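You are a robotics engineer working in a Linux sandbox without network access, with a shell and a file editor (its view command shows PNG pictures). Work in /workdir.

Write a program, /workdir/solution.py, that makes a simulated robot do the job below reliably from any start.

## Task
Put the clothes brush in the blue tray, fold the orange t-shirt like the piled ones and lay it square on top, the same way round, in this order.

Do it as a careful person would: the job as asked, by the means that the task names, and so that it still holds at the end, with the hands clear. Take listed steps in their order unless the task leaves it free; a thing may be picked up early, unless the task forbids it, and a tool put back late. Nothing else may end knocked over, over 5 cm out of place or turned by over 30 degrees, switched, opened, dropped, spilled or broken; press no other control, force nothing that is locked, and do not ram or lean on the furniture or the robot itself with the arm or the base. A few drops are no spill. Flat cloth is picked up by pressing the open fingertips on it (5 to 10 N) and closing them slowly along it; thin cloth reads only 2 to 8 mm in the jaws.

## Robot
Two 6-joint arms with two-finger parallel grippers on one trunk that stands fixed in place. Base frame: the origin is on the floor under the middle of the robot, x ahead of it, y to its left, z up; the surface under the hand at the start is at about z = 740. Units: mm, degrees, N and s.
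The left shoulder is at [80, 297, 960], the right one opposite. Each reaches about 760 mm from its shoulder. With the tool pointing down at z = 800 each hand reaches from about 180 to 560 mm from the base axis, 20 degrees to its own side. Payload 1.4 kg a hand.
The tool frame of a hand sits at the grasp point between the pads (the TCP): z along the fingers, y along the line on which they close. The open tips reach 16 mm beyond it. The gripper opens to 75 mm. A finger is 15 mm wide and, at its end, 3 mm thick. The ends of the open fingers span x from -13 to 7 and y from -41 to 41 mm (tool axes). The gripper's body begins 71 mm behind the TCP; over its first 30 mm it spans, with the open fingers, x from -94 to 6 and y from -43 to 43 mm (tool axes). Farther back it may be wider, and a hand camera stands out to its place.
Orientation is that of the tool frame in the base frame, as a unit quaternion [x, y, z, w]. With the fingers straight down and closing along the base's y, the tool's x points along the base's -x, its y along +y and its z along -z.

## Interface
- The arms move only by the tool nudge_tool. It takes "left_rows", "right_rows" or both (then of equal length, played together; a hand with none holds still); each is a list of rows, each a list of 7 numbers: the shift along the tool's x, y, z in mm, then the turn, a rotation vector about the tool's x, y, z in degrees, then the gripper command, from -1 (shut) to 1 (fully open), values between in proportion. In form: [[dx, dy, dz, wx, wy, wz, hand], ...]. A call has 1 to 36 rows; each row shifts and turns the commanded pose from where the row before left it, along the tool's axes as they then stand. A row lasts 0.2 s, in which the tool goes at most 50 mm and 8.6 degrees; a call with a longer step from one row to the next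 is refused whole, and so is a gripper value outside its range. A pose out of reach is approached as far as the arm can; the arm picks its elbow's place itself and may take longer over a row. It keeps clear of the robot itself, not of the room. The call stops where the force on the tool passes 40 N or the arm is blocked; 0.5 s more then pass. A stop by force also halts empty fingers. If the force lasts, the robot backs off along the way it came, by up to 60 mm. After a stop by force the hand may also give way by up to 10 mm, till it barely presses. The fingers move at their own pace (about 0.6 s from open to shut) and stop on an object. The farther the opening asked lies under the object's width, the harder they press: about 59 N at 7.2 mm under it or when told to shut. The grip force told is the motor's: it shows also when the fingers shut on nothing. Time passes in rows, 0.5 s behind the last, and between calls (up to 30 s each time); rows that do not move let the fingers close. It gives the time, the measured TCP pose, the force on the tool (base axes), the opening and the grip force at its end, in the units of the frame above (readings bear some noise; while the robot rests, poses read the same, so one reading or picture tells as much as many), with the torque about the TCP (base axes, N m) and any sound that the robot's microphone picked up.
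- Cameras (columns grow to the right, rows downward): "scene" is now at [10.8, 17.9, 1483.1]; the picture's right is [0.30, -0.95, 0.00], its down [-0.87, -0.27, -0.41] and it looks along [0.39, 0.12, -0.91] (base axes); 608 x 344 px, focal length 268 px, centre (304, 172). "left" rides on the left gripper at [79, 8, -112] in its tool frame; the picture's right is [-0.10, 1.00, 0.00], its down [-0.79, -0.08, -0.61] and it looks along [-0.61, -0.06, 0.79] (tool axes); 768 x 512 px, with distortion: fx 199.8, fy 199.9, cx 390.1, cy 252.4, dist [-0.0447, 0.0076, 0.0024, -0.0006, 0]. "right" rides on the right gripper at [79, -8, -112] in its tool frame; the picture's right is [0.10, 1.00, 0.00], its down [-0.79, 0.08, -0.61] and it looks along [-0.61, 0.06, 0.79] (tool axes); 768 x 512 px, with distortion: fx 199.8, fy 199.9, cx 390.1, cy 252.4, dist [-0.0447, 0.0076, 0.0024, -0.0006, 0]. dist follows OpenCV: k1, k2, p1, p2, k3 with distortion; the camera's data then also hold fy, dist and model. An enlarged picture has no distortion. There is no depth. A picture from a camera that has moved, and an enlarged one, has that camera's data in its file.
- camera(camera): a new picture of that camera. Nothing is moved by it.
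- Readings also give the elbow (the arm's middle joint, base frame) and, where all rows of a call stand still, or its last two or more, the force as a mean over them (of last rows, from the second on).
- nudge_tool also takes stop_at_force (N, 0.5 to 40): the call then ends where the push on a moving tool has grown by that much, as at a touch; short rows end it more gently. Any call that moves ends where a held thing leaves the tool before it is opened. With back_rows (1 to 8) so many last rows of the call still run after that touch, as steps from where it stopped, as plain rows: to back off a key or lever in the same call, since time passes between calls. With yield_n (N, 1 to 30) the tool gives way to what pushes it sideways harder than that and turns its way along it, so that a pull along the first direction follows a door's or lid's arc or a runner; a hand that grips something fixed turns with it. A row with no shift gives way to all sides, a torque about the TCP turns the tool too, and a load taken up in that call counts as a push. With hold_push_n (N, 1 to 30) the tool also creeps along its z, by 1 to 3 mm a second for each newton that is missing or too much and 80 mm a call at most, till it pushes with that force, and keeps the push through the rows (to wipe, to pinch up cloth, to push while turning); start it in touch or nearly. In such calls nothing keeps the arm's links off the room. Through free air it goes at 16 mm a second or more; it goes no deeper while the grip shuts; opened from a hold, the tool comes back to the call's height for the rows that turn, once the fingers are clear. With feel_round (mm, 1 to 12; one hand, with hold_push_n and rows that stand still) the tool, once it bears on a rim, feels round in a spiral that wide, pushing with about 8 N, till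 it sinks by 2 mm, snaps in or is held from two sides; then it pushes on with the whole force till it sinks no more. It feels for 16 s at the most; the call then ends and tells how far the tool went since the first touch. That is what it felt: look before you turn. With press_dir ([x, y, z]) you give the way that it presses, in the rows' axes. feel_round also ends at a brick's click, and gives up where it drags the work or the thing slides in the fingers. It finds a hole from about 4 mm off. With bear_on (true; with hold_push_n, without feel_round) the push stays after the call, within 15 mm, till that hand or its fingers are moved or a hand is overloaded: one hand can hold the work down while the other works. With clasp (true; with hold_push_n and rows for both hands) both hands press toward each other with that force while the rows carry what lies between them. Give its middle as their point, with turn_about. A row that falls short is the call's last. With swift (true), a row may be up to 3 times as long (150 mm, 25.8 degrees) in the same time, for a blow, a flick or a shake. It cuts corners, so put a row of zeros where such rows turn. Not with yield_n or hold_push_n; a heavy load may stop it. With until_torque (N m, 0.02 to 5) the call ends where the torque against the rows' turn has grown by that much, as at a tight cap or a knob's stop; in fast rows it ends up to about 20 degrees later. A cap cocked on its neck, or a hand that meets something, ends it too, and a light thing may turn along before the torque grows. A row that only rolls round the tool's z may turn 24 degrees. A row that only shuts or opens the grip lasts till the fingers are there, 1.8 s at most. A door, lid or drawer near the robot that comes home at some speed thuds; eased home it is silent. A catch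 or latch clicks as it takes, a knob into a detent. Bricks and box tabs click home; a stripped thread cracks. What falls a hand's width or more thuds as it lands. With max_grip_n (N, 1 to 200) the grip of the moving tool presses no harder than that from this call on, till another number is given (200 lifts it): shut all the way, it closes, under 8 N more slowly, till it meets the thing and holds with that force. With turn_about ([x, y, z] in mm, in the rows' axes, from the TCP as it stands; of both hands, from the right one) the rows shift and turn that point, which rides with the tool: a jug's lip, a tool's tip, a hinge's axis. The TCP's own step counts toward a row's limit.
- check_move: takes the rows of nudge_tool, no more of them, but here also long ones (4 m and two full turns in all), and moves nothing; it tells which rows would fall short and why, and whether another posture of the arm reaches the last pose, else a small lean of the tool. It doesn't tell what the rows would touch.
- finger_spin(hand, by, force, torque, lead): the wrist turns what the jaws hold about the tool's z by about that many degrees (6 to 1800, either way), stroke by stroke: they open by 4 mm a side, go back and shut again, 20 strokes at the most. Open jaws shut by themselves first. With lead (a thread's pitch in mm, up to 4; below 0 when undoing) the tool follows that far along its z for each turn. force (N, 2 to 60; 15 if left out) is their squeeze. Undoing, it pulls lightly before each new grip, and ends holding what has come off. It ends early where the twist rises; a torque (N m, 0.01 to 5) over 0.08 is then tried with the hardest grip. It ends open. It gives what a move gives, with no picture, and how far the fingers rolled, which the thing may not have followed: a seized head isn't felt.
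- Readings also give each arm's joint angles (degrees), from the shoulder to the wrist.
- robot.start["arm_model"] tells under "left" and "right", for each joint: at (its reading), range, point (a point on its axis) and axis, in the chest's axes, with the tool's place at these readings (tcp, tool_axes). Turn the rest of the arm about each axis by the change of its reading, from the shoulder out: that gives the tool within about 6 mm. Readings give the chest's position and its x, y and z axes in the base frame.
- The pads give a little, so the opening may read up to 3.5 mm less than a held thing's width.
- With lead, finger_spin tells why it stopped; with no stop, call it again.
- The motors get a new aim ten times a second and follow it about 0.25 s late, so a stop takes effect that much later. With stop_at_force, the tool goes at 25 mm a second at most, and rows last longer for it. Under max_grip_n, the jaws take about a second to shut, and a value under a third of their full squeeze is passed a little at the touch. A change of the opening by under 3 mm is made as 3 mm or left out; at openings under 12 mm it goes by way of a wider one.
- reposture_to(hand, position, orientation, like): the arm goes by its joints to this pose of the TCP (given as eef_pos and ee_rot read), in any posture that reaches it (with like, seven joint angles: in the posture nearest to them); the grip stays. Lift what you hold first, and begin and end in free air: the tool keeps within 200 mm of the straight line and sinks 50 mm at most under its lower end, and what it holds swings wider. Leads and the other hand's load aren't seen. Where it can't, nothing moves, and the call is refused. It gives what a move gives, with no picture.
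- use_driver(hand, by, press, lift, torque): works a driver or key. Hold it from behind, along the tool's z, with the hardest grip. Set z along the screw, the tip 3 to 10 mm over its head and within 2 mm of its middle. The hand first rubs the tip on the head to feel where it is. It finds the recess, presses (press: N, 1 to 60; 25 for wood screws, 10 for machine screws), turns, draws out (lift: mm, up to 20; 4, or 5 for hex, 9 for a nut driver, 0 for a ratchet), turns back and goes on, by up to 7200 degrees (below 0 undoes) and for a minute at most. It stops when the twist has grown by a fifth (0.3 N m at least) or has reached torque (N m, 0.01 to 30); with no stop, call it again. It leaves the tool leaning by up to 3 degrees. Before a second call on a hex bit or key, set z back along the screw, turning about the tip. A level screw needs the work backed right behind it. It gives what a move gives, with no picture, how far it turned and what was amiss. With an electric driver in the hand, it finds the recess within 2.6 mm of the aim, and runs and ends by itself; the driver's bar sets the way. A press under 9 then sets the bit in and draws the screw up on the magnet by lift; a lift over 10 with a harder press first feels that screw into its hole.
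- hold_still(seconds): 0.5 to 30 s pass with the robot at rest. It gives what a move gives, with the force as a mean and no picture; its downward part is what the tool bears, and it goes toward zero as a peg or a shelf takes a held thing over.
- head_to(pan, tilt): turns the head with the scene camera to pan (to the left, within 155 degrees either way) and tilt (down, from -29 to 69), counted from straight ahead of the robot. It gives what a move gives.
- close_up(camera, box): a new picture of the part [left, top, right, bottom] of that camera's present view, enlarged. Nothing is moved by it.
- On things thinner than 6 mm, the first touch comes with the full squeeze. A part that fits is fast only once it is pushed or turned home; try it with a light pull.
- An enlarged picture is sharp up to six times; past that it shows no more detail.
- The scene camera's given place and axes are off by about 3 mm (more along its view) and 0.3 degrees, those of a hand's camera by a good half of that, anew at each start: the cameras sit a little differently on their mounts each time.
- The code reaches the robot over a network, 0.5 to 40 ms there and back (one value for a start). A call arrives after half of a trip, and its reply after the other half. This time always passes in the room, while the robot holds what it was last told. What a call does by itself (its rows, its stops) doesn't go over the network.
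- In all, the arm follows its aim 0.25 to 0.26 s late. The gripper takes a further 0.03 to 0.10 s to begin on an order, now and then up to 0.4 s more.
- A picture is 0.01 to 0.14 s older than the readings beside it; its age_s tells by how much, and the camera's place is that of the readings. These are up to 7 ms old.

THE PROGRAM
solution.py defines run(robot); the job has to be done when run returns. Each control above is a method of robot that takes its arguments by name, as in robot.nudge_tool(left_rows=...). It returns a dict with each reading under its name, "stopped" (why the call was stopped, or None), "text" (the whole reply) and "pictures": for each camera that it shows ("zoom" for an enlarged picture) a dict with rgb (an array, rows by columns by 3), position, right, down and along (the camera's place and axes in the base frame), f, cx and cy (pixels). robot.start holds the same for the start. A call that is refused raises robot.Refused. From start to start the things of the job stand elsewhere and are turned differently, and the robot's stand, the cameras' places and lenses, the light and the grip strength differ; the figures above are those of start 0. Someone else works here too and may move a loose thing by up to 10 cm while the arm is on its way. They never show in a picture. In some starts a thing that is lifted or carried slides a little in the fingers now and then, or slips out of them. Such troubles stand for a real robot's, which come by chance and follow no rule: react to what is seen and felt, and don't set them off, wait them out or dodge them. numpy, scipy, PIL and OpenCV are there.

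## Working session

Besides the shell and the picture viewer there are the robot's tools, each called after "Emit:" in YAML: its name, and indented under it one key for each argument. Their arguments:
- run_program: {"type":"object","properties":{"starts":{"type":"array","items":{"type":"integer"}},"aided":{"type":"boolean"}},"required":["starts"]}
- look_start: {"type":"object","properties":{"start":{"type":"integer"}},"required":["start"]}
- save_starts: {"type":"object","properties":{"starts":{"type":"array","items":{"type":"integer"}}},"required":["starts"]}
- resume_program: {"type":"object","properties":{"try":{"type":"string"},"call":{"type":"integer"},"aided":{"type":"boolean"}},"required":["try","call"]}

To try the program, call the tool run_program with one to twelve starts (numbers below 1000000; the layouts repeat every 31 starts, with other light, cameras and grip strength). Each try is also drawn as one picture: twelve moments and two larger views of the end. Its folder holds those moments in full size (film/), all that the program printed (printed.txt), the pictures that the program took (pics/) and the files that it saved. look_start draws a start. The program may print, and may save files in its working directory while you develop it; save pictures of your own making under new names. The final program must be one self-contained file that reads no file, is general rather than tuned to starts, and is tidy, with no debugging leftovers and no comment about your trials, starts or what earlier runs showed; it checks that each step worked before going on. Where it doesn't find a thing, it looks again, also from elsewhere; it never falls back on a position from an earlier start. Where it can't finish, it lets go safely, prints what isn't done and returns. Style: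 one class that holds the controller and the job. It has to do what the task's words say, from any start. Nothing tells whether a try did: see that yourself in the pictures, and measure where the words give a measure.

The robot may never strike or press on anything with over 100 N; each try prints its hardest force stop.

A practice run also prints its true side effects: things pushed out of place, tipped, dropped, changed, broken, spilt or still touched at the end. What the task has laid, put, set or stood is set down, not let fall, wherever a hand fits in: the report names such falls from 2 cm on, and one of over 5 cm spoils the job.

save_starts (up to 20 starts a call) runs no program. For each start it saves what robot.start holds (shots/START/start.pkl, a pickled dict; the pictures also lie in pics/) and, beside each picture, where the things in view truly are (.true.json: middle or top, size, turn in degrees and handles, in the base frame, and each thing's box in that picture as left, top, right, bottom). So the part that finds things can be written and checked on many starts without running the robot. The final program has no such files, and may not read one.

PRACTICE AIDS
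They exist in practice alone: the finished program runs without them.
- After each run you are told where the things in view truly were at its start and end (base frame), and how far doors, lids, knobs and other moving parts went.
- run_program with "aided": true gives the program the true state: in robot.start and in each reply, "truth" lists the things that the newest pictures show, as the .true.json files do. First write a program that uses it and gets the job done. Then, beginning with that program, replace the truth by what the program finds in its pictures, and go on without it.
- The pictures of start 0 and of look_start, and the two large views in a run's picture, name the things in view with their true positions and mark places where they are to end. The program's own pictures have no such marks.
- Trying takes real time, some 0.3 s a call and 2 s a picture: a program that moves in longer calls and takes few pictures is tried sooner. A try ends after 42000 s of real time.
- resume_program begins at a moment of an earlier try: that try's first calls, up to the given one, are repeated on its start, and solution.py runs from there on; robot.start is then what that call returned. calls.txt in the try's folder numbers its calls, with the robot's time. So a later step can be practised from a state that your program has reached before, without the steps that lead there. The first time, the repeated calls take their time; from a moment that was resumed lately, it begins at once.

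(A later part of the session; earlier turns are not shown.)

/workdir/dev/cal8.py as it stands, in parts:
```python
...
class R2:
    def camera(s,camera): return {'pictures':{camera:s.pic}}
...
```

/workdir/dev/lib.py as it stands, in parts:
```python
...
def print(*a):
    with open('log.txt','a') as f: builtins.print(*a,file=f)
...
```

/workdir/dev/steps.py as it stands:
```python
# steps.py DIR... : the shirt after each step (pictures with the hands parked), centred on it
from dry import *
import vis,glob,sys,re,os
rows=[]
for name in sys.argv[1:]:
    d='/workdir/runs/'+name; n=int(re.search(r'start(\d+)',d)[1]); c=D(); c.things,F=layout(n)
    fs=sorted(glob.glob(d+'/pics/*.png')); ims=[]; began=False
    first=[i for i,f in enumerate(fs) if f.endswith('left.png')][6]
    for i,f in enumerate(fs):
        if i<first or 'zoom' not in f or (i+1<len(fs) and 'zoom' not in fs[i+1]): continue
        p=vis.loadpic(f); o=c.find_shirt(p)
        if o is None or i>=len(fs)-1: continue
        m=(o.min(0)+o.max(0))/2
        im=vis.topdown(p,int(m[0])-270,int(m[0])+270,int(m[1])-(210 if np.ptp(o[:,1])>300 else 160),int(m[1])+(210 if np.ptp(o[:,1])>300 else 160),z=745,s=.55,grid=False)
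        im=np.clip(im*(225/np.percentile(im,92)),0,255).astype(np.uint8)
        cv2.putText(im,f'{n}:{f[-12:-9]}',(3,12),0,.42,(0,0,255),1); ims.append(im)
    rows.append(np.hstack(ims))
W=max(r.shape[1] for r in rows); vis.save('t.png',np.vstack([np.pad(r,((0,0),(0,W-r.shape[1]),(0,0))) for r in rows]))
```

Emit:
run_program:
  starts: [842,843,844,845,846,847,848,849,850,851]

```text
start 842: the program ran to its end; ended at 265 s after 116 calls; force stops 0; side effects: none; picture: runs/071_start842/film.png
truly, at the start (base frame, mm): clothes brush middle [395.0, -33.0, 757.0], turned 177.0 degrees; tee tray top [640.0, -183.0, 744.0], turned -87.0 degrees; orange t-shirt middle [554.0, 240.0, 742.0], its own corners (two of the hem, then the upper outer ends) [[304.0, 45.0, 742.0], [285.0, 409.0, 743.0], [667.0, 521.0, 743.0], [695.0, -27.0, 743.0]], the middle of its top edge [778.0, 252.0, 742.0], 100% lying open; folded club shirt middle [421.0, -230.0, 771.0], turned -83.0 degrees; folded club shirt middle [424.0, -234.0, 750.0], turned -86.0 degrees; paper tape roll middle [324.0, 560.0, 752.0], turned -90.0 degrees; blue tray middle [640.0, -183.0, 751.0], turned -87.0 degrees
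truly, at the end (base frame, mm): clothes brush middle [648.0, -179.0, 761.0], turned 91.0 degrees; tee tray top [640.0, -183.0, 744.0], turned -87.0 degrees; orange t-shirt middle [407.0, -238.0, 794.0], its own corners (two of the hem, then the upper outer ends) [[506.0, -160.0, 788.0], [524.0, -288.0, 793.0], [454.0, -197.0, 797.0], [466.0, -266.0, 798.0]], the middle of its top edge [530.0, -247.0, 784.0], 29% lying open; paper tape roll middle [324.0, 560.0, 752.0], turned -90.0 degrees; remote middle [349.0, -620.0, 749.0], turned -10.0 degrees; preamp middle [489.0, -630.0, 751.0], turned -98.0 degrees; mailer left inner wall middle [406.0, -741.0, 741.0], turned to 0.0 degrees (shut 90.0, open 0.0); mailer left wall top middle [406.0, -775.0, 741.0], turned to 0.0 degrees (shut 90.0, open 0.0); mailer left front ear middle [317.0, -819.0, 741.0], turned to -0.0 degrees (shut 90.0, open 0.0); mailer left outer wall middle [406.0, -810.0, 741.0], turned to -0.0 degrees (shut 90.0, open 0.0); folded club shirt middle [421.0, -230.0, 771.0], turned -83.0 degrees; folded club shirt middle [424.0, -234.0, 750.0], turned -86.0 degrees; mailer left back ear middle [495.0, -819.0, 741.0], turned to 0.0 degrees (shut 90.0, open 0.0); mailer front wall middle [316.0, -940.0, 741.0], turned to 0.0 degrees (shut 90.0, open 0.0)
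truly, parts that move: mailer left inner wall turns from 90 (shut) to 0 (open) degrees: 0 at the start, 0 to 0 on the way, 0 at the end; mailer left wall top turns from 90 (shut) to 0 (open) degrees: 0 at the start, 0 to 0 on the way, 0 at the end; mailer left front ear turns from 90 (shut) to 0 (open) degrees: -0 at the start, -0 to -0 on the way, -0 at the end; mailer left outer wall turns from 90 (shut) to 0 (open) degrees: -0 at the start, -0 to -0 on the way, -0 at the end; mailer left back ear turns from 90 (shut) to 0 (open) degrees: 0 at the start, 0 to 0 on the way, 0 at the end; mailer left lid wing turns from 90 (shut) to 0 (open) degrees: 0 at the start, 0 to 0 on the way, 0 at the end; mailer front wall turns from 90 (shut) to 0 (open) degrees: 0 at the start, 0 to 0 on the way, 0 at the end

start 843: the program ran to its end; ended at 259 s after 112 calls; force stops 0; side effects: none; picture: runs/071_start843/film.png
truly, at the start (base frame, mm): clothes brush middle [371.0, -78.0, 757.0], turned -11.0 degrees; tee tray top [705.0, -185.0, 744.0], turned -68.0 degrees; orange t-shirt middle [504.0, 240.0, 742.0], its own corners (two of the hem, then the upper outer ends) [[254.0, 45.0, 742.0], [235.0, 409.0, 743.0], [617.0, 521.0, 743.0], [645.0, -27.0, 743.0]], the middle of its top edge [728.0, 252.0, 742.0], 100% lying open; folded club shirt middle [364.0, -304.0, 771.0], turned -89.0 degrees; folded club shirt middle [361.0, -312.0, 750.0], turned -91.0 degrees; paper tape roll middle [274.0, 560.0, 752.0], turned -90.0 degrees
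truly, at the end (base frame, mm): clothes brush middle [712.0, -186.0, 761.0], turned 119.0 degrees; tee tray top [703.0, -185.0, 744.0], turned -69.0 degrees; orange t-shirt middle [369.0, -312.0, 793.0], its own corners (two of the hem, then the upper outer ends) [[487.0, -244.0, 784.0], [473.0, -410.0, 763.0], [445.0, -289.0, 790.0], [421.0, -343.0, 787.0]], the middle of its top edge [487.0, -311.0, 779.0], 28% lying open; paper tape roll middle [274.0, 560.0, 752.0], turned -90.0 degrees; remote middle [299.0, -620.0, 749.0], turned -10.0 degrees; preamp middle [439.0, -630.0, 751.0], turned -98.0 degrees; mailer left inner wall middle [356.0, -741.0, 741.0], turned to 0.0 degrees (shut 90.0, open 0.0); mailer left wall top middle [356.0, -775.0, 741.0], turned to 0.0 degrees (shut 90.0, open 0.0); folded club shirt middle [364.0, -304.0, 771.0], turned -89.0 degrees; folded club shirt middle [361.0, -312.0, 750.0], turned -91.0 degrees; mailer left outer wall middle [356.0, -810.0, 741.0], turned to -0.0 degrees (shut 90.0, open 0.0); mailer left front ear middle [267.0, -819.0, 741.0], turned to -0.0 degrees (shut 90.0, open 0.0); mailer left back ear middle [445.0, -819.0, 741.0], turned to 0.0 degrees (shut 90.0, open 0.0); mailer left lid wing middle [536.0, -830.0, 741.0], turned to 0.0 degrees (shut 90.0, open 0.0); badge carton middle [664.0, -420.0, 770.0], turned -90.0 degrees; mailer front wall middle [266.0, -940.0, 741.0], turned to 0.0 degrees (shut 90.0, open 0.0)
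truly, parts that move: mailer left inner wall turns from 90 (shut) to 0 (open) degrees: 0 at the start, 0 to 0 on the way, 0 at the end; mailer left wall top turns from 90 (shut) to 0 (open) degrees: 0 at the start, 0 to 0 on the way, 0 at the end; mailer left outer wall turns from 90 (shut) to 0 (open) degrees: -0 at the start, -0 to -0 on the way, -0 at the end; mailer left back ear turns from 90 (shut) to 0 (open) degrees: 0 at the start, 0 to 0 on the way, 0 at the end; mailer left lid wing turns from 90 (shut) to 0 (open) degrees: 0 at the start, 0 to 0 on the way, 0 at the end; mailer left front ear turns from 90 (shut) to 0 (open) degrees: -0 at the start, -0 to -0 on the way, -0 at the end; mailer front wall turns from 90 (shut) to 0 (open) degrees: 0 at the start, 0 to 0 on the way, 0 at the end

start 844: the program ran to its end; ended at 250 s after 112 calls; force stops 0; side effects: none; picture: runs/071_start844/film.png
truly, at the start (base frame, mm): clothes brush middle [299.0, -67.0, 757.0], turned -25.0 degrees; tee tray top [603.0, -201.0, 744.0], turned -108.0 degrees; orange t-shirt middle [504.0, 240.0, 742.0], its own corners (two of the hem, then the upper outer ends) [[254.0, 45.0, 742.0], [235.0, 409.0, 743.0], [617.0, 521.0, 743.0], [645.0, -27.0, 743.0]], the middle of its top edge [728.0, 252.0, 742.0], 100% lying open; folded club shirt middle [365.0, -274.0, 771.0], turned -87.0 degrees; folded club shirt middle [365.0, -280.0, 750.0], turned -90.0 degrees; blue tray middle [603.0, -201.0, 751.0], turned -108.0 degrees; paper tape roll middle [274.0, 560.0, 752.0], turned -90.0 degrees
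truly, at the end (base frame, mm): clothes brush middle [606.0, -198.0, 761.0], turned -108.0 degrees; tee tray top [603.0, -201.0, 744.0], turned -108.0 degrees; orange t-shirt middle [359.0, -269.0, 793.0], its own corners (two of the hem, then the upper outer ends) [[466.0, -216.0, 789.0], [482.0, -301.0, 786.0], [418.0, -233.0, 797.0], [413.0, -294.0, 790.0]], the middle of its top edge [480.0, -260.0, 783.0], 28% lying open; paper tape roll middle [274.0, 560.0, 752.0], turned -90.0 degrees; remote middle [299.0, -620.0, 749.0], turned -10.0 degrees; preamp middle [439.0, -630.0, 751.0], turned -98.0 degrees; mailer left inner wall middle [356.0, -741.0, 741.0], turned to 0.0 degrees (shut 90.0, open 0.0); mailer left wall top middle [356.0, -775.0, 741.0], turned to 0.0 degrees (shut 90.0, open 0.0); folded club shirt middle [365.0, -274.0, 771.0], turned -87.0 degrees; folded club shirt middle [365.0, -280.0, 750.0], turned -90.0 degrees; mailer left outer wall middle [356.0, -810.0, 741.0], turned to -0.0 degrees (shut 90.0, open 0.0); mailer left front ear middle [267.0, -819.0, 741.0], turned to -0.0 degrees (shut 90.0, open 0.0); mailer left back ear middle [445.0, -819.0, 741.0], turned to 0.0 degrees (shut 90.0, open 0.0); badge carton middle [664.0, -420.0, 770.0], turned -90.0 degrees; mailer left lid wing middle [536.0, -830.0, 741.0], turned to 0.0 degrees (shut 90.0, open 0.0)
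truly, parts that move: mailer left inner wall turns from 90 (shut) to 0 (open) degrees: 0 at the start, 0 to 0 on the way, 0 at the end; mailer left wall top turns from 90 (shut) to 0 (open) degrees: 0 at the start, 0 to 0 on the way, 0 at the end; mailer left outer wall turns from 90 (shut) to 0 (open) degrees: -0 at the start, -0 to -0 on the way, -0 at the end; mailer left front ear turns from 90 (shut) to 0 (open) degrees: -0 at the start, -0 to -0 on the way, -0 at the end; mailer left back ear turns from 90 (shut) to 0 (open) degrees: 0 at the start, 0 to 0 on the way, 0 at the end; mailer left lid wing turns from 90 (shut) to 0 (open) degrees: 0 at the start, 0 to 0 on the way, 0 at the end; mailer front wall turns from 90 (shut) to 0 (open) degrees: 0 at the start, 0 to 0 on the way, 0 at the end

start 845: the program ran to its end; ended at 278 s after 112 calls; force stops 0; side effects: none; picture: runs/071_start845/film.png
truly, at the start (base frame, mm): clothes brush middle [395.0, -131.0, 757.0], turned -5.0 degrees; tee tray top [581.0, -311.0, 744.0], turned -95.0 degrees; orange t-shirt middle [467.0, 119.0, 742.0], its own corners (two of the hem, then the upper outer ends) [[215.0, -74.0, 742.0], [200.0, 291.0, 743.0], [582.0, 399.0, 743.0], [605.0, -150.0, 743.0]], the middle of its top edge [691.0, 129.0, 742.0], 100% lying open; folded club shirt middle [318.0, -365.0, 771.0], turned -89.0 degrees; folded club shirt middle [315.0, -373.0, 750.0], turned -91.0 degrees; blue tray middle [581.0, -311.0, 751.0], turned -95.0 degrees; paper tape roll middle [224.0, 460.0, 752.0], turned -90.0 degrees
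truly, at the end (base frame, mm): clothes brush middle [588.0, -318.0, 761.0], turned 85.0 degrees; tee tray top [581.0, -311.0, 744.0], turned -95.0 degrees; orange t-shirt middle [303.0, -367.0, 794.0], its own corners (two of the hem, then the upper outer ends) [[421.0, -314.0, 787.0], [428.0, -413.0, 788.0], [360.0, -328.0, 805.0], [359.0, -399.0, 795.0]], the middle of its top edge [418.0, -360.0, 787.0], 26% lying open; paper tape roll middle [224.0, 460.0, 752.0], turned -90.0 degrees; folded club shirt middle [317.0, -365.0, 771.0], turned -89.0 degrees; remote middle [249.0, -720.0, 749.0], turned -10.0 degrees; folded club shirt middle [315.0, -373.0, 750.0], turned -91.0 degrees; preamp middle [389.0, -730.0, 751.0], turned -98.0 degrees; mailer left inner wall middle [306.0, -841.0, 741.0], turned to 0.0 degrees (shut 90.0, open 0.0); badge carton middle [614.0, -520.0, 770.0], turned -90.0 degrees; mailer left wall top middle [306.0, -875.0, 741.0], turned to 0.0 degrees (shut 90.0, open 0.0); mailer left outer wall middle [306.0, -910.0, 741.0], turned to -0.0 degrees (shut 90.0, open 0.0); blue tray middle [581.0, -311.0, 751.0], turned -95.0 degrees; mailer left front ear middle [217.0, -919.0, 741.0], turned to -0.0 degrees (shut 90.0, open 0.0); mailer left back ear middle [395.0, -919.0, 741.0], turned to 0.0 degrees (shut 90.0, open 0.0)
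truly, parts that move: mailer left inner wall turns from 90 (shut) to 0 (open) degrees: 0 at the start, 0 to 0 on the way, 0 at the end; mailer left outer wall turns from 90 (shut) to 0 (open) degrees: -0 at the start, -0 to -0 on the way, -0 at the end; mailer left front ear turns from 90 (shut) to 0 (open) degrees: -0 at the start, -0 to -0 on the way, -0 at the end; mailer left back ear turns from 90 (shut) to 0 (open) degrees: 0 at the start, 0 to 0 on the way, 0 at the end; room door lever turns from 0 (shut) to 40 (open) degrees: -0 at the start, -0 to -0 on the way, -0 at the end; mailer left wall top turns from 90 (shut) to 0 (open) degrees: 0 at the start, 0 to 0 on the way, 0 at the end

start 846: the program ran to its end; ended at 278 s after 112 calls; force stops 0; side effects: none; picture: runs/071_start846/film.png
truly, at the start (base frame, mm): clothes brush middle [415.0, -200.0, 757.0], turned -17.0 degrees; tee tray top [617.0, -274.0, 744.0], turned -105.0 degrees; orange t-shirt middle [454.0, 140.0, 742.0], its own corners (two of the hem, then the upper outer ends) [[204.0, -55.0, 742.0], [185.0, 309.0, 743.0], [567.0, 421.0, 743.0], [595.0, -127.0, 743.0]], the middle of its top edge [678.0, 152.0, 742.0], 100% lying open; folded club shirt middle [307.0, -395.0, 771.0], turned -88.0 degrees; folded club shirt middle [306.0, -402.0, 750.0], turned -90.0 degrees; blue tray middle [617.0, -274.0, 751.0], turned -105.0 degrees; paper tape roll middle [224.0, 460.0, 752.0], turned -90.0 degrees
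truly, at the end (base frame, mm): clothes brush middle [624.0, -268.0, 761.0], turned -107.0 degrees; tee tray top [617.0, -274.0, 744.0], turned -105.0 degrees; orange t-shirt middle [297.0, -395.0, 793.0], its own corners (two of the hem, then the upper outer ends) [[421.0, -332.0, 786.0], [421.0, -478.0, 792.0], [346.0, -364.0, 794.0], [346.0, -420.0, 787.0]], the middle of its top edge [415.0, -388.0, 785.0], 28% lying open; folded club shirt middle [307.0, -395.0, 771.0], turned -88.0 degrees; paper tape roll middle [224.0, 460.0, 752.0], turned -90.0 degrees; folded club shirt middle [306.0, -402.0, 750.0], turned -90.0 degrees; remote middle [249.0, -720.0, 749.0], turned -10.0 degrees; preamp middle [389.0, -730.0, 751.0], turned -98.0 degrees; mailer left inner wall middle [306.0, -841.0, 741.0], turned to 0.0 degrees (shut 90.0, open 0.0); badge carton middle [614.0, -520.0, 770.0], turned -90.0 degrees; mailer left wall top middle [306.0, -875.0, 741.0], turned to 0.0 degrees (shut 90.0, open 0.0); mailer left outer wall middle [306.0, -910.0, 741.0], turned to -0.0 degrees (shut 90.0, open 0.0); mailer left front ear middle [217.0, -919.0, 741.0], turned to -0.0 degrees (shut 90.0, open 0.0); mailer left back ear middle [395.0, -919.0, 741.0], turned to 0.0 degrees (shut 90.0, open 0.0)
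truly, parts that move: mailer left inner wall turns from 90 (shut) to 0 (open) degrees: 0 at the start, 0 to 0 on the way, 0 at the end; mailer left outer wall turns from 90 (shut) to 0 (open) degrees: -0 at the start, -0 to -0 on the way, -0 at the end; mailer left front ear turns from 90 (shut) to 0 (open) degrees: -0 at the start, -0 to -0 on the way, -0 at the end; mailer left back ear turns from 90 (shut) to 0 (open) degrees: 0 at the start, 0 to 0 on the way, 0 at the end; room door lever turns from 0 (shut) to 40 (open) degrees: -0 at the start, -0 to -0 on the way, -0 at the end; mailer left wall top turns from 90 (shut) to 0 (open) degrees: 0 at the start, 0 to 0 on the way, 0 at the end

start 847: the program ran to its end; ended at 262 s after 112 calls; force stops 0; side effects: none; picture: runs/071_start847/film.png
truly, at the start (base frame, mm): clothes brush middle [348.0, -11.0, 757.0], turned 12.0 degrees; tee tray top [599.0, -212.0, 744.0], turned -114.0 degrees; orange t-shirt middle [504.0, 240.0, 742.0], its own corners (two of the hem, then the upper outer ends) [[254.0, 45.0, 742.0], [235.0, 409.0, 743.0], [617.0, 521.0, 743.0], [645.0, -27.0, 743.0]], the middle of its top edge [728.0, 252.0, 742.0], 100% lying open; folded club shirt middle [362.0, -289.0, 771.0], turned -89.0 degrees; folded club shirt middle [360.0, -297.0, 750.0], turned -92.0 degrees; blue tray middle [599.0, -212.0, 751.0], turned -114.0 degrees
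truly, at the end (base frame, mm): clothes brush middle [594.0, -226.0, 761.0], turned 67.0 degrees; tee tray top [598.0, -212.0, 744.0], turned -114.0 degrees; orange t-shirt middle [355.0, -292.0, 794.0], its own corners (two of the hem, then the upper outer ends) [[454.0, -242.0, 786.0], [466.0, -330.0, 786.0], [403.0, -239.0, 807.0], [405.0, -336.0, 798.0]], the middle of its top edge [485.0, -293.0, 779.0], 28% lying open; paper tape roll middle [274.0, 560.0, 752.0], turned -90.0 degrees; remote middle [299.0, -620.0, 749.0], turned -10.0 degrees; preamp middle [439.0, -630.0, 751.0], turned -98.0 degrees; mailer left inner wall middle [356.0, -741.0, 741.0], turned to 0.0 degrees (shut 90.0, open 0.0); folded club shirt middle [362.0, -289.0, 771.0], turned -89.0 degrees; folded club shirt middle [360.0, -297.0, 750.0], turned -92.0 degrees; mailer left wall top middle [356.0, -775.0, 741.0], turned to 0.0 degrees (shut 90.0, open 0.0); mailer left outer wall middle [356.0, -810.0, 741.0], turned to -0.0 degrees (shut 90.0, open 0.0); mailer left front ear middle [267.0, -819.0, 741.0], turned to -0.0 degrees (shut 90.0, open 0.0); mailer left back ear middle [445.0, -819.0, 741.0], turned to 0.0 degrees (shut 90.0, open 0.0); badge carton middle [664.0, -420.0, 770.0], turned -90.0 degrees; mailer left lid wing middle [536.0, -830.0, 741.0], turned to 0.0 degrees (shut 90.0, open 0.0)
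truly, parts that move: mailer left inner wall turns from 90 (shut) to 0 (open) degrees: 0 at the start, 0 to 0 on the way, 0 at the end; mailer left wall top turns from 90 (shut) to 0 (open) degrees: 0 at the start, 0 to 0 on the way, 0 at the end; mailer left outer wall turns from 90 (shut) to 0 (open) degrees: -0 at the start, -0 to -0 on the way, -0 at the end; mailer left front ear turns from 90 (shut) to 0 (open) degrees: -0 at the start, -0 to -0 on the way, -0 at the end; mailer left back ear turns from 90 (shut) to 0 (open) degrees: 0 at the start, 0 to 0 on the way, 0 at the end; mailer left lid wing turns from 90 (shut) to 0 (open) degrees: 0 at the start, 0 to 0 on the way, 0 at the end

start 848: the program ran to its end; ended at 235 s after 112 calls; force stops 0; side effects: none; picture: runs/071_start848/film.png
truly, at the start (base frame, mm): clothes brush middle [251.0, -50.0, 757.0], turned -2.0 degrees; tee tray top [611.0, -224.0, 744.0], turned -123.0 degrees; orange t-shirt middle [454.0, 240.0, 742.0], its own corners (two of the hem, then the upper outer ends) [[204.0, 45.0, 742.0], [185.0, 409.0, 743.0], [567.0, 521.0, 743.0], [595.0, -27.0, 743.0]], the middle of its top edge [678.0, 252.0, 742.0], 100% lying open; folded club shirt middle [325.0, -258.0, 771.0], turned -89.0 degrees; folded club shirt middle [323.0, -266.0, 750.0], turned -91.0 degrees; blue tray middle [611.0, -224.0, 751.0], turned -123.0 degrees
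truly, at the end (base frame, mm): clothes brush middle [613.0, -218.0, 761.0], turned 63.0 degrees; tee tray top [611.0, -224.0, 744.0], turned -123.0 degrees; orange t-shirt middle [312.0, -263.0, 793.0], its own corners (two of the hem, then the upper outer ends) [[430.0, -215.0, 788.0], [426.0, -302.0, 791.0], [360.0, -230.0, 794.0], [365.0, -300.0, 792.0]], the middle of its top edge [433.0, -264.0, 785.0], 28% lying open; paper tape roll middle [224.0, 560.0, 752.0], turned -90.0 degrees; remote middle [249.0, -620.0, 749.0], turned -10.0 degrees; preamp middle [389.0, -630.0, 751.0], turned -98.0 degrees; mailer left inner wall middle [306.0, -741.0, 741.0], turned to 0.0 degrees (shut 90.0, open 0.0); mailer left wall top middle [306.0, -775.0, 741.0], turned to 0.0 degrees (shut 90.0, open 0.0); mailer left outer wall middle [306.0, -810.0, 741.0], turned to -0.0 degrees (shut 90.0, open 0.0); folded club shirt middle [325.0, -258.0, 771.0], turned -89.0 degrees; folded club shirt middle [323.0, -266.0, 750.0], turned -91.0 degrees; mailer left back ear middle [395.0, -819.0, 741.0], turned to 0.0 degrees (shut 90.0, open 0.0); mailer left front ear middle [217.0, -819.0, 741.0], turned to -0.0 degrees (shut 90.0, open 0.0); badge carton middle [614.0, -420.0, 770.0], turned -90.0 degrees; mailer left lid wing middle [486.0, -830.0, 741.0], turned to 0.0 degrees (shut 90.0, open 0.0); mailer middle [306.0, -940.0, 741.0], turned -90.0 degrees
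truly, parts that move: mailer left inner wall turns from 90 (shut) to 0 (open) degrees: 0 at the start, 0 to 0 on the way, 0 at the end; mailer left wall top turns from 90 (shut) to 0 (open) degrees: 0 at the start, 0 to 0 on the way, 0 at the end; mailer left outer wall turns from 90 (shut) to 0 (open) degrees: -0 at the start, -0 to -0 on the way, -0 at the end; mailer left back ear turns from 90 (shut) to 0 (open) degrees: 0 at the start, 0 to 0 on the way, 0 at the end; mailer left front ear turns from 90 (shut) to 0 (open) degrees: -0 at the start, -0 to -0 on the way, -0 at the end; mailer left lid wing turns from 90 (shut) to 0 (open) degrees: 0 at the start, 0 to 0 on the way, 0 at the end; mailer back wall turns from 90 (shut) to 0 (open) degrees: -0 at the start, -0 to -0 on the way, -0 at the end

start 849: the program ran to its end; ended at 255 s after 116 calls; force stops 0; side effects: none; picture: runs/071_start849/film.png
truly, at the start (base frame, mm): clothes brush middle [362.0, -49.0, 757.0], turned 12.0 degrees; tee tray top [700.0, -182.0, 744.0], turned -103.0 degrees; orange t-shirt middle [554.0, 290.0, 742.0], its own corners (two of the hem, then the upper outer ends) [[304.0, 95.0, 742.0], [285.0, 459.0, 743.0], [667.0, 571.0, 743.0], [695.0, 23.0, 743.0]], the middle of its top edge [778.0, 302.0, 742.0], 100% lying open; folded club shirt middle [419.0, -221.0, 771.0], turned -87.0 degrees; folded club shirt middle [419.0, -227.0, 750.0], turned -89.0 degrees; paper tape roll middle [324.0, 610.0, 752.0], turned -90.0 degrees
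truly, at the end (base frame, mm): clothes brush middle [707.0, -170.0, 761.0], turned -105.0 degrees; tee tray top [700.0, -182.0, 744.0], turned -103.0 degrees; orange t-shirt middle [414.0, -225.0, 794.0], its own corners (two of the hem, then the upper outer ends) [[511.0, -170.0, 797.0], [535.0, -282.0, 786.0], [472.0, -216.0, 801.0], [469.0, -238.0, 789.0]], the middle of its top edge [532.0, -220.0, 783.0], 28% lying open; paper tape roll middle [324.0, 610.0, 752.0], turned -90.0 degrees; remote middle [349.0, -570.0, 749.0], turned -10.0 degrees; preamp middle [489.0, -580.0, 751.0], turned -98.0 degrees; mailer left inner wall middle [406.0, -691.0, 741.0], turned to 0.0 degrees (shut 90.0, open 0.0); mailer left wall top middle [406.0, -725.0, 741.0], turned to 0.0 degrees (shut 90.0, open 0.0); mailer left front ear middle [317.0, -769.0, 741.0], turned to -0.0 degrees (shut 90.0, open 0.0); mailer left outer wall middle [406.0, -760.0, 741.0], turned to -0.0 degrees (shut 90.0, open 0.0); mailer left back ear middle [495.0, -769.0, 741.0], turned to 0.0 degrees (shut 90.0, open 0.0); folded club shirt middle [419.0, -221.0, 771.0], turned -87.0 degrees; folded club shirt middle [419.0, -227.0, 750.0], turned -89.0 degrees; mailer front wall middle [316.0, -890.0, 741.0], turned to 0.0 degrees (shut 90.0, open 0.0); mailer middle [406.0, -890.0, 741.0], turned -90.0 degrees; mailer left lid wing middle [586.0, -780.0, 741.0], turned to 0.0 degrees (shut 90.0, open 0.0)
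truly, parts that move: mailer left inner wall turns from 90 (shut) to 0 (open) degrees: 0 at the start, 0 to 0 on the way, 0 at the end; mailer left wall top turns from 90 (shut) to 0 (open) degrees: 0 at the start, 0 to 0 on the way, 0 at the end; mailer left front ear turns from 90 (shut) to 0 (open) degrees: -0 at the start, -0 to -0 on the way, -0 at the end; mailer left outer wall turns from 90 (shut) to 0 (open) degrees: -0 at the start, -0 to -0 on the way, -0 at the end; mailer left back ear turns from 90 (shut) to 0 (open) degrees: 0 at the start, 0 to 0 on the way, 0 at the end; mailer front wall turns from 90 (shut) to 0 (open) degrees: 0 at the start, 0 to 0 on the way, 0 at the end; mailer left lid wing turns from 90 (shut) to 0 (open) degrees: 0 at the start, 0 to 0 on the way, 0 at the end; mailer back wall turns from 90 (shut) to 0 (open) degrees: -0 at the start, -0 to -0 on the way, -0 at the end

start 850: the program ran to its end; ended at 263 s after 113 calls; force stops 0; side effects: none; picture: runs/071_start850/film.png
truly, at the start (base frame, mm): clothes brush middle [342.0, -4.0, 757.0], turned -3.0 degrees; tee tray top [624.0, -212.0, 744.0], turned -85.0 degrees; orange t-shirt middle [504.0, 240.0, 742.0], its own corners (two of the hem, then the upper outer ends) [[254.0, 45.0, 742.0], [235.0, 409.0, 743.0], [617.0, 521.0, 743.0], [645.0, -27.0, 743.0]], the middle of its top edge [728.0, 252.0, 742.0], 100% lying open; folded club shirt middle [373.0, -271.0, 771.0], turned -86.0 degrees; folded club shirt middle [374.0, -277.0, 750.0], turned -89.0 degrees; paper tape roll middle [274.0, 560.0, 752.0], turned -90.0 degrees
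truly, at the end (base frame, mm): clothes brush middle [623.0, -217.0, 761.0], turned -87.0 degrees; tee tray top [624.0, -212.0, 744.0], turned -85.0 degrees; orange t-shirt middle [368.0, -262.0, 792.0], its own corners (two of the hem, then the upper outer ends) [[470.0, -159.0, 756.0], [478.0, -341.0, 790.0], [411.0, -229.0, 789.0], [479.0, -199.0, 785.0]], the middle of its top edge [480.0, -301.0, 783.0], 31% lying open; paper tape roll middle [274.0, 560.0, 752.0], turned -90.0 degrees; remote middle [299.0, -620.0, 749.0], turned -10.0 degrees; preamp middle [439.0, -630.0, 751.0], turned -98.0 degrees; mailer left inner wall middle [356.0, -741.0, 741.0], turned to 0.0 degrees (shut 90.0, open 0.0); mailer left wall top middle [356.0, -775.0, 741.0], turned to 0.0 degrees (shut 90.0, open 0.0); folded club shirt middle [373.0, -271.0, 771.0], turned -86.0 degrees; mailer left outer wall middle [356.0, -810.0, 741.0], turned to -0.0 degrees (shut 90.0, open 0.0); mailer left front ear middle [267.0, -819.0, 741.0], turned to -0.0 degrees (shut 90.0, open 0.0); folded club shirt middle [374.0, -277.0, 750.0], turned -89.0 degrees; mailer left back ear middle [445.0, -819.0, 741.0], turned to 0.0 degrees (shut 90.0, open 0.0); mailer left lid wing middle [536.0, -830.0, 741.0], turned to 0.0 degrees (shut 90.0, open 0.0); badge carton middle [664.0, -420.0, 770.0], turned -90.0 degrees; mailer front wall middle [266.0, -940.0, 741.0], turned to 0.0 degrees (shut 90.0, open 0.0)
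truly, parts that move: mailer left inner wall turns from 90 (shut) to 0 (open) degrees: 0 at the start, 0 to 0 on the way, 0 at the end; mailer left wall top turns from 90 (shut) to 0 (open) degrees: 0 at the start, 0 to 0 on the way, 0 at the end; mailer left outer wall turns from 90 (shut) to 0 (open) degrees: -0 at the start, -0 to -0 on the way, -0 at the end; mailer left back ear turns from 90 (shut) to 0 (open) degrees: 0 at the start, 0 to 0 on the way, 0 at the end; mailer left lid wing turns from 90 (shut) to 0 (open) degrees: 0 at the start, 0 to 0 on the way, 0 at the end; mailer left front ear turns from 90 (shut) to 0 (open) degrees: -0 at the start, -0 to -0 on the way, -0 at the end; mailer front wall turns from 90 (shut) to 0 (open) degrees: 0 at the start, 0 to 0 on the way, 0 at the end
Not done: lay the t-shirt on the pile (the t-shirt does not lie square on the pile).

start 851: the program ran to its end; ended at 272 s after 116 calls; force stops 0; side effects: none; picture: runs/071_start851/film.png
truly, at the start (base frame, mm): clothes brush middle [355.0, 25.0, 757.0], turned 30.0 degrees; tee tray top [627.0, -171.0, 744.0], turned -95.0 degrees; orange t-shirt middle [539.0, 276.0, 742.0], its own corners (two of the hem, then the upper outer ends) [[290.0, 78.0, 742.0], [269.0, 443.0, 743.0], [650.0, 557.0, 743.0], [681.0, 9.0, 743.0]], the middle of its top edge [763.0, 288.0, 742.0], 100% lying open; folded club shirt middle [415.0, -218.0, 771.0], turned -90.0 degrees; folded club shirt middle [413.0, -227.0, 750.0], turned -92.0 degrees; paper tape roll middle [324.0, 610.0, 752.0], turned -90.0 degrees; blue tray middle [627.0, -171.0, 751.0], turned -95.0 degrees
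truly, at the end (base frame, mm): clothes brush middle [626.0, -168.0, 761.0], turned -97.0 degrees; tee tray top [627.0, -171.0, 744.0], turned -95.0 degrees; orange t-shirt middle [408.0, -222.0, 795.0], its own corners (two of the hem, then the upper outer ends) [[528.0, -196.0, 790.0], [524.0, -269.0, 787.0], [461.0, -181.0, 800.0], [460.0, -261.0, 797.0]], the middle of its top edge [528.0, -231.0, 790.0], 26% lying open; paper tape roll middle [324.0, 610.0, 752.0], turned -90.0 degrees; remote middle [349.0, -570.0, 749.0], turned -10.0 degrees; preamp middle [489.0, -580.0, 751.0], turned -98.0 degrees; mailer left inner wall middle [406.0, -691.0, 741.0], turned to 0.0 degrees (shut 90.0, open 0.0); mailer left wall top middle [406.0, -725.0, 741.0], turned to 0.0 degrees (shut 90.0, open 0.0); mailer left front ear middle [317.0, -769.0, 741.0], turned to -0.0 degrees (shut 90.0, open 0.0); mailer left outer wall middle [406.0, -760.0, 741.0], turned to -0.0 degrees (shut 90.0, open 0.0); mailer left back ear middle [495.0, -769.0, 741.0], turned to 0.0 degrees (shut 90.0, open 0.0); folded club shirt middle [415.0, -218.0, 771.0], turned -90.0 degrees; folded club shirt middle [413.0, -227.0, 750.0], turned -92.0 degrees; mailer front wall middle [316.0, -890.0, 741.0], turned to 0.0 degrees (shut 90.0, open 0.0); mailer middle [406.0, -890.0, 741.0], turned -90.0 degrees; mailer left lid wing middle [586.0, -780.0, 741.0], turned to 0.0 degrees (shut 90.0, open 0.0)
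truly, parts that move: mailer left inner wall turns from 90 (shut) to 0 (open) degrees: 0 at the start, 0 to 0 on the way, 0 at the end; mailer left wall top turns from 90 (shut) to 0 (open) degrees: 0 at the start, 0 to 0 on the way, 0 at the end; mailer left outer wall turns from 90 (shut) to 0 (open) degrees: -0 at the start, -0 to -0 on the way, -0 at the end; mailer left back ear turns from 90 (shut) to 0 (open) degrees: 0 at the start, 0 to 0 on the way, 0 at the end; mailer left lid wing turns from 90 (shut) to 0 (open) degrees: 0 at the start, 0 to 0 on the way, 0 at the end; mailer back wall turns from 90 (shut) to 0 (open) degrees: -0 at the start, -0 to -0 on the way, -0 at the end; mailer left front ear turns from 90 (shut) to 0 (open) degrees: -0 at the start, -0 to -0 on the way, -0 at the end; mailer front wall turns from 90 (shut) to 0 (open) degrees: 0 at the start, 0 to 0 on the way, 0 at the end
```

```bash
cd /workdir/dev; cmp job.py ../solution.py && echo same; python steps.py 071_start850 071_start843; cp t.png u.png; python fin.py 071; python meas.py 071; for n in 842 843 844 845 846 847 848 849 850 851; do echo -n "$n: "; awk '{printf "%s", substr($4,1,2)=="nu"?"n":substr($4,1,2)=="ca"?"c":substr($4,1,2)=="cl"?"Z":substr($4,1,2)=="re"?"R":"H"}' ../runs/071_start$n/calls.txt | cut -c28-; echo; done | grep -v '^$'
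```

```text
same
071_start842 L 5 right    4 left(shoulder)   -0 width  219 far  -11 print [-26. -20.] turn -2.7
071_start843 L 6 right   26 left(shoulder)   -2 width  239 far   -8 print [-19.  -9.] turn  2.4
071_start844 L 7 right  -10 left(shoulder)   10 width  215 far   -1 print [-24.   6.] turn  2.8
071_start845 L 8 right    8 left(shoulder)    0 width  223 far  -13 print [-39.  -4.] turn  4.6
071_start846 L 9 right   14 left(shoulder)    4 width  233 far  -10 print [-34.   6.] turn -0.4
071_start847 L10 right   -2 left(shoulder)   -0 width  213 far   -8 print [-16.  -8.] turn  1.0
071_start848 L11 right    6 left(shoulder)    0 width  222 far   -8 print [-30.  -3.] turn -3.1
071_start849 L12 right   16 left(shoulder)   -6 width  224 far   -4 print [-16. -18.] turn  5.9
071_start850 L13 right   10 left(shoulder)   40 width  265 far    0 print [-28.  -2.] turn -8.3
071_start851 L14 right   -0 left(shoulder)   -2 width  213 far   -3 print [-26.  -7.] turn  1.4
842: nZnZnnnnZnnnZZnZcnnnnnZnZcnnnnnZnZcnnnnnZnZcnnnnnZnnnZnZccnnnnnnnZnnnnZnnnZZnZccnnnnnnnZZ
843: nZnZnnnnZnnnZZnZcnnnnnZnZcnnnnnZnZcnnnnnZnZcnnnnnZnnnZnZccnnnnnnnZnnnnZZnZccnnnnnnnZZ
844: nZnZnnnnZnnnZZnZcnnnnnZnZcnnnnnZnZcnnnnnZnZcnnnnnZnnnZnZccnnnnnnnZnnnnZZnZccnnnnnnnZZ
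845: nZnZnnnnZnnnZZnZcnnnnnZnZcnnnnnZnZcnnnnnZnZcnnnnnZnnnZnZccnnnnnnnZnnnnZZnZccnnnnnnnZZ
846: nZnZnnnnZnnnZZnZcnnnnnZnZcnnnnnZnZcnnnnnZnZcnnnnnZnnnZnZccnnnnnnnZnnnnZZnZccnnnnnnnZZ
847: nZnZnnnnZnnnZZnZcnnnnnZnZcnnnnnZnZcnnnnnZnZcnnnnnZnnnZnZccnnnnnnnZnnnnZZnZccnnnnnnnZZ
848: nZnZnnnnZnnnZZnZcnnnnnZnZcnnnnnZnZcnnnnnZnZcnnnnnZnnnZnZccnnnnnnnZnnnnZZnZccnnnnnnnZZ
849: nZnZnnnnZnnnZZnZcnnnnnZnZcnnnnnZnZcnnnnnZnZcnnnnnZnnnZnZccnnnnnnnZnnnnZnnnZZnZccnnnnnnnZZ
850: nZnZnnnnZnnnZZnZcnnnnnZnZcnnnnnZnZcnnnnnZnZcnnnnnZnnnZnZccnnnnnnnZnnnnnZZnZccnnnnnnnZZ
851: nZnZnnnnZnnnZZnZcnnnnnZnZcnnnnnZnZcnnnnnZnZcnnnnnZnnnZnZccnnnnnnnZnnnnZnnnZZnZccnnnnnnnZZ
```

View /workdir/dev/t.png

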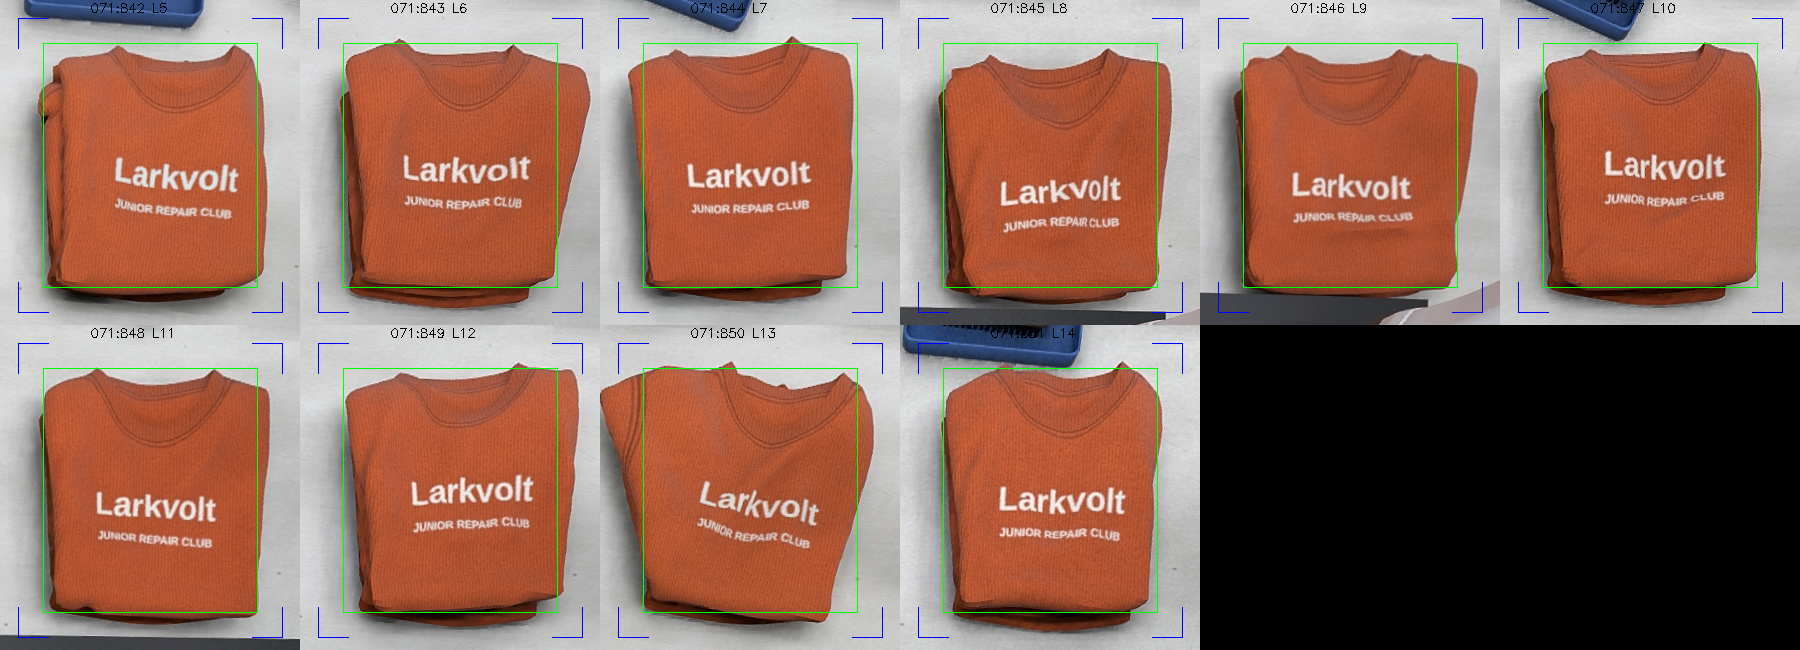

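View /workdir/dev/u.png

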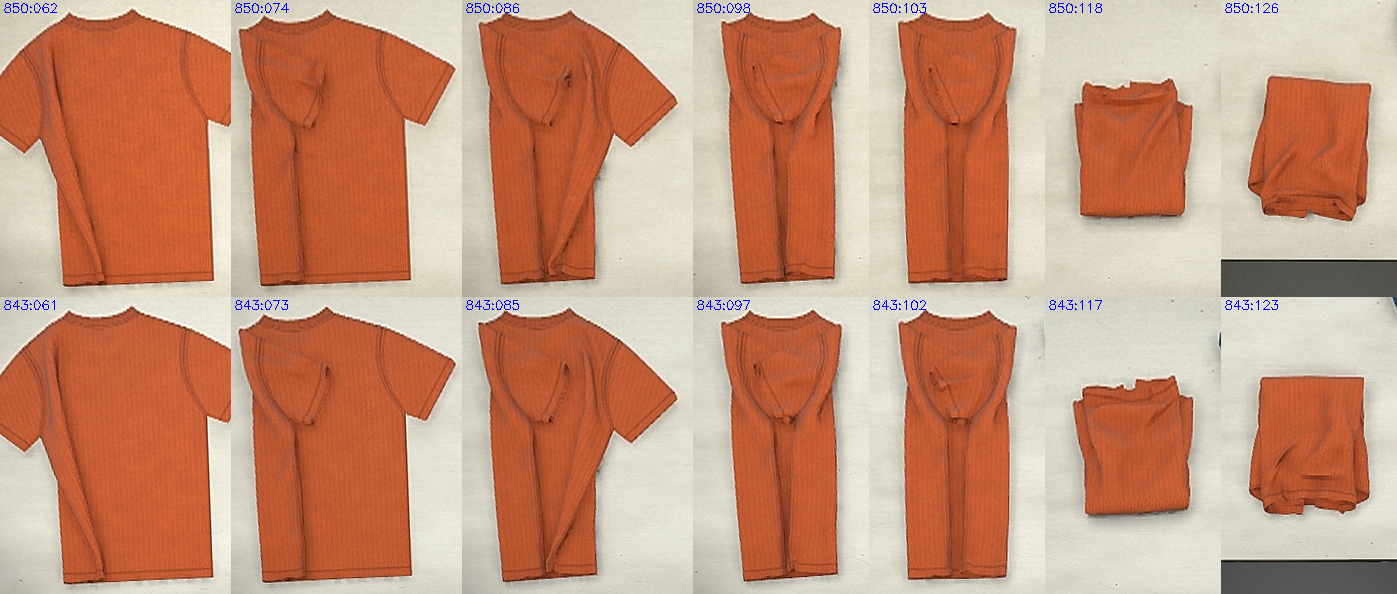

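```bash
cd /workdir; tail -16 runs/071_start850/calls.txt | tr '\n' ';'; echo; for d in 070_start837 071_start843 065_start804 071_start848; do echo $d $(wc -l < runs/$d/calls.txt) $(tail -8 runs/$d/calls.txt | tr '\n' ';'); done; cat dev/full.py | head -70; ls runs | grep -E '^06[0-9]' | cut -c1-3 | uniq -c; cat runs/066_start804/printed.txt | tail -12
cat > dev/probe.py <<'EOF'
import numpy as np
def run(robot):
    s=robot.start
    print({k:s[k] for k in s if k.endswith('grip_width') or k.endswith('eef_pos')})
    p=robot.camera(camera='scene')['pictures']['scene']
    m=(np.array(s['left_eef_pos'])+s['right_eef_pos'])/2-[0,0,110]
    r=m-p['position']; d=r@p['along']; x=p['cx']+p['f']*(r@p['right'])/d; y=p['cy']+p['f']*(r@p['down'])/d
    robot.close_up(camera='scene',box=[x-110,y-70,x+110,y+55])
    robot.camera(camera='left'); robot.camera(camera='right')
EOF
cp dev/probe.py solution.py
```

```text
98 226.9 s nudge_tool;99 226.9 s close_up;100 227.1 s close_up;101 233.3 s nudge_tool;102 233.3 s close_up;103 233.5 s camera;104 233.5 s camera;105 236.1 s nudge_tool;106 243.8 s nudge_tool;107 249.8 s nudge_tool;108 253.9 s nudge_tool;109 256.2 s nudge_tool;110 258.4 s nudge_tool;111 263.2 s nudge_tool;112 263.2 s close_up;113 263.4 s close_up;
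070_start837 117 110 252.3 s nudge_tool;111 258.5 s nudge_tool;112 262.5 s nudge_tool;113 264.7 s nudge_tool;114 267.0 s nudge_tool;115 273.2 s nudge_tool;116 273.2 s close_up;117 273.4 s close_up;
071_start843 112 105 237.7 s nudge_tool;106 244.0 s nudge_tool;107 248.0 s nudge_tool;108 250.3 s nudge_tool;109 252.4 s nudge_tool;110 258.3 s nudge_tool;111 258.3 s close_up;112 258.5 s close_up;
065_start804 112 105 230.5 s nudge_tool;106 237.1 s nudge_tool;107 241.1 s nudge_tool;108 243.5 s nudge_tool;109 245.7 s nudge_tool;110 251.7 s nudge_tool;111 251.7 s close_up;112 251.9 s close_up;
071_start848 112 105 215.4 s nudge_tool;106 221.7 s nudge_tool;107 225.8 s nudge_tool;108 228.1 s nudge_tool;109 230.2 s nudge_tool;110 235.2 s nudge_tool;111 235.3 s close_up;112 235.5 s close_up;
import sys; sys.path.insert(0,'/workdir/dev')
from harness import *
def run(robot):
    c=Dev(robot); c.run(); c.pile_picture(park=True)
      1 060
      1 061
      1 062
     12 063
     12 064
     12 065
      3 066
      1 067
     12 068
     12 069
```

Emit:
resume_program:
  try: "071_start850"
  call: 107

```text
start 850: the program ran to its end; ended at 250 s after 4 calls; force stops 0; side effects: club tee is still touched; picture: runs/072_start850/film.png
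truly, at the start (base frame, mm): clothes brush middle [342.0, -4.0, 757.0], turned -3.0 degrees; tee tray top [624.0, -212.0, 744.0], turned -85.0 degrees; orange t-shirt middle [504.0, 240.0, 742.0], its own corners (two of the hem, then the upper outer ends) [[254.0, 45.0, 742.0], [235.0, 409.0, 743.0], [617.0, 521.0, 743.0], [645.0, -27.0, 743.0]], the middle of its top edge [728.0, 252.0, 742.0], 100% lying open; folded club shirt middle [373.0, -271.0, 771.0], turned -86.0 degrees; folded club shirt middle [374.0, -277.0, 750.0], turned -89.0 degrees; paper tape roll middle [274.0, 560.0, 752.0], turned -90.0 degrees
truly, at the end (base frame, mm): clothes brush middle [623.0, -217.0, 761.0], turned -87.0 degrees; orange t-shirt middle [509.0, -264.0, 920.0], its own corners (two of the hem, then the upper outer ends) [[486.0, -154.0, 786.0], [519.0, -328.0, 811.0], [502.0, -240.0, 876.0], [488.0, -210.0, 798.0]], the middle of its top edge [544.0, -296.0, 811.0], 10% lying open; folded club shirt middle [373.0, -271.0, 771.0], turned -86.0 degrees; blue tray middle [624.0, -212.0, 751.0], turned -85.0 degrees; folded club shirt middle [374.0, -277.0, 750.0], turned -89.0 degrees; badge carton middle [664.0, -420.0, 770.0], turned -90.0 degrees; preamp middle [439.0, -630.0, 751.0], turned -98.0 degrees
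truly, parts that move: mailer left inner wall turns from 90 (shut) to 0 (open) degrees: 0 at the start, 0 to 0 on the way, 0 at the end; mailer left wall top turns from 90 (shut) to 0 (open) degrees: 0 at the start, 0 to 0 on the way, 0 at the end; mailer left outer wall turns from 90 (shut) to 0 (open) degrees: -0 at the start, -0 to -0 on the way, -0 at the end; mailer left back ear turns from 90 (shut) to 0 (open) degrees: 0 at the start, 0 to 0 on the way, 0 at the end; mailer left lid wing turns from 90 (shut) to 0 (open) degrees: 0 at the start, 0 to 0 on the way, 0 at the end
{'left_eef_pos': [500.3, -193.7, 1039.9], 'left_grip_width': 3.2, 'right_eef_pos': [507.2, -328.9, 1053.2], 'right_grip_width': 6.5}
```

Emit:
resume_program:
  try: "070_start837"
  call: 111

```text
start 837: the program ran to its end; ended at 259 s after 4 calls; force stops 0; side effects: club tee is still touched; picture: runs/073_start837/film.png
truly, at the start (base frame, mm): clothes brush middle [325.0, -70.0, 757.0], turned 168.0 degrees; tee tray top [603.0, -215.0, 744.0], turned -129.0 degrees; orange t-shirt middle [454.0, 240.0, 742.0], its own corners (two of the hem, then the upper outer ends) [[204.0, 45.0, 742.0], [185.0, 409.0, 743.0], [567.0, 521.0, 743.0], [595.0, -27.0, 743.0]], the middle of its top edge [678.0, 252.0, 742.0], 100% lying open; folded club shirt middle [323.0, -282.0, 771.0], turned -86.0 degrees; folded club shirt middle [324.0, -288.0, 750.0], turned -89.0 degrees; blue tray middle [603.0, -215.0, 751.0], turned -129.0 degrees
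truly, at the end (base frame, mm): clothes brush middle [602.0, -216.0, 761.0], turned -119.0 degrees; tee tray top [603.0, -215.0, 744.0], turned -129.0 degrees; orange t-shirt middle [458.0, -275.0, 923.0], its own corners (two of the hem, then the upper outer ends) [[438.0, -159.0, 788.0], [466.0, -344.0, 801.0], [446.0, -263.0, 880.0], [441.0, -236.0, 819.0]], the middle of its top edge [512.0, -325.0, 819.0], 10% lying open; folded club shirt middle [323.0, -282.0, 771.0], turned -86.0 degrees; folded club shirt middle [324.0, -288.0, 750.0], turned -89.0 degrees; blue tray middle [603.0, -215.0, 751.0], turned -129.0 degrees; badge carton middle [614.0, -420.0, 770.0], turned -90.0 degrees; preamp middle [389.0, -630.0, 751.0], turned -98.0 degrees
truly, parts that move: mailer left inner wall turns from 90 (shut) to 0 (open) degrees: 0 at the start, 0 to 0 on the way, 0 at the end; mailer left outer wall turns from 90 (shut) to 0 (open) degrees: -0 at the start, -0 to -0 on the way, -0 at the end; mailer left front ear turns from 90 (shut) to 0 (open) degrees: -0 at the start, -0 to -0 on the way, -0 at the end; mailer left back ear turns from 90 (shut) to 0 (open) degrees: 0 at the start, 0 to 0 on the way, 0 at the end; mailer left lid wing turns from 90 (shut) to 0 (open) degrees: 0 at the start, 0 to 0 on the way, 0 at the end; mailer front wall turns from 90 (shut) to 0 (open) degrees: 0 at the start, 0 to 0 on the way, 0 at the end
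{'left_eef_pos': [446.7, -212.1, 1052.7], 'left_grip_width': 2.0, 'right_eef_pos': [455.5, -334.9, 1057.8], 'right_grip_width': 7.6}
```

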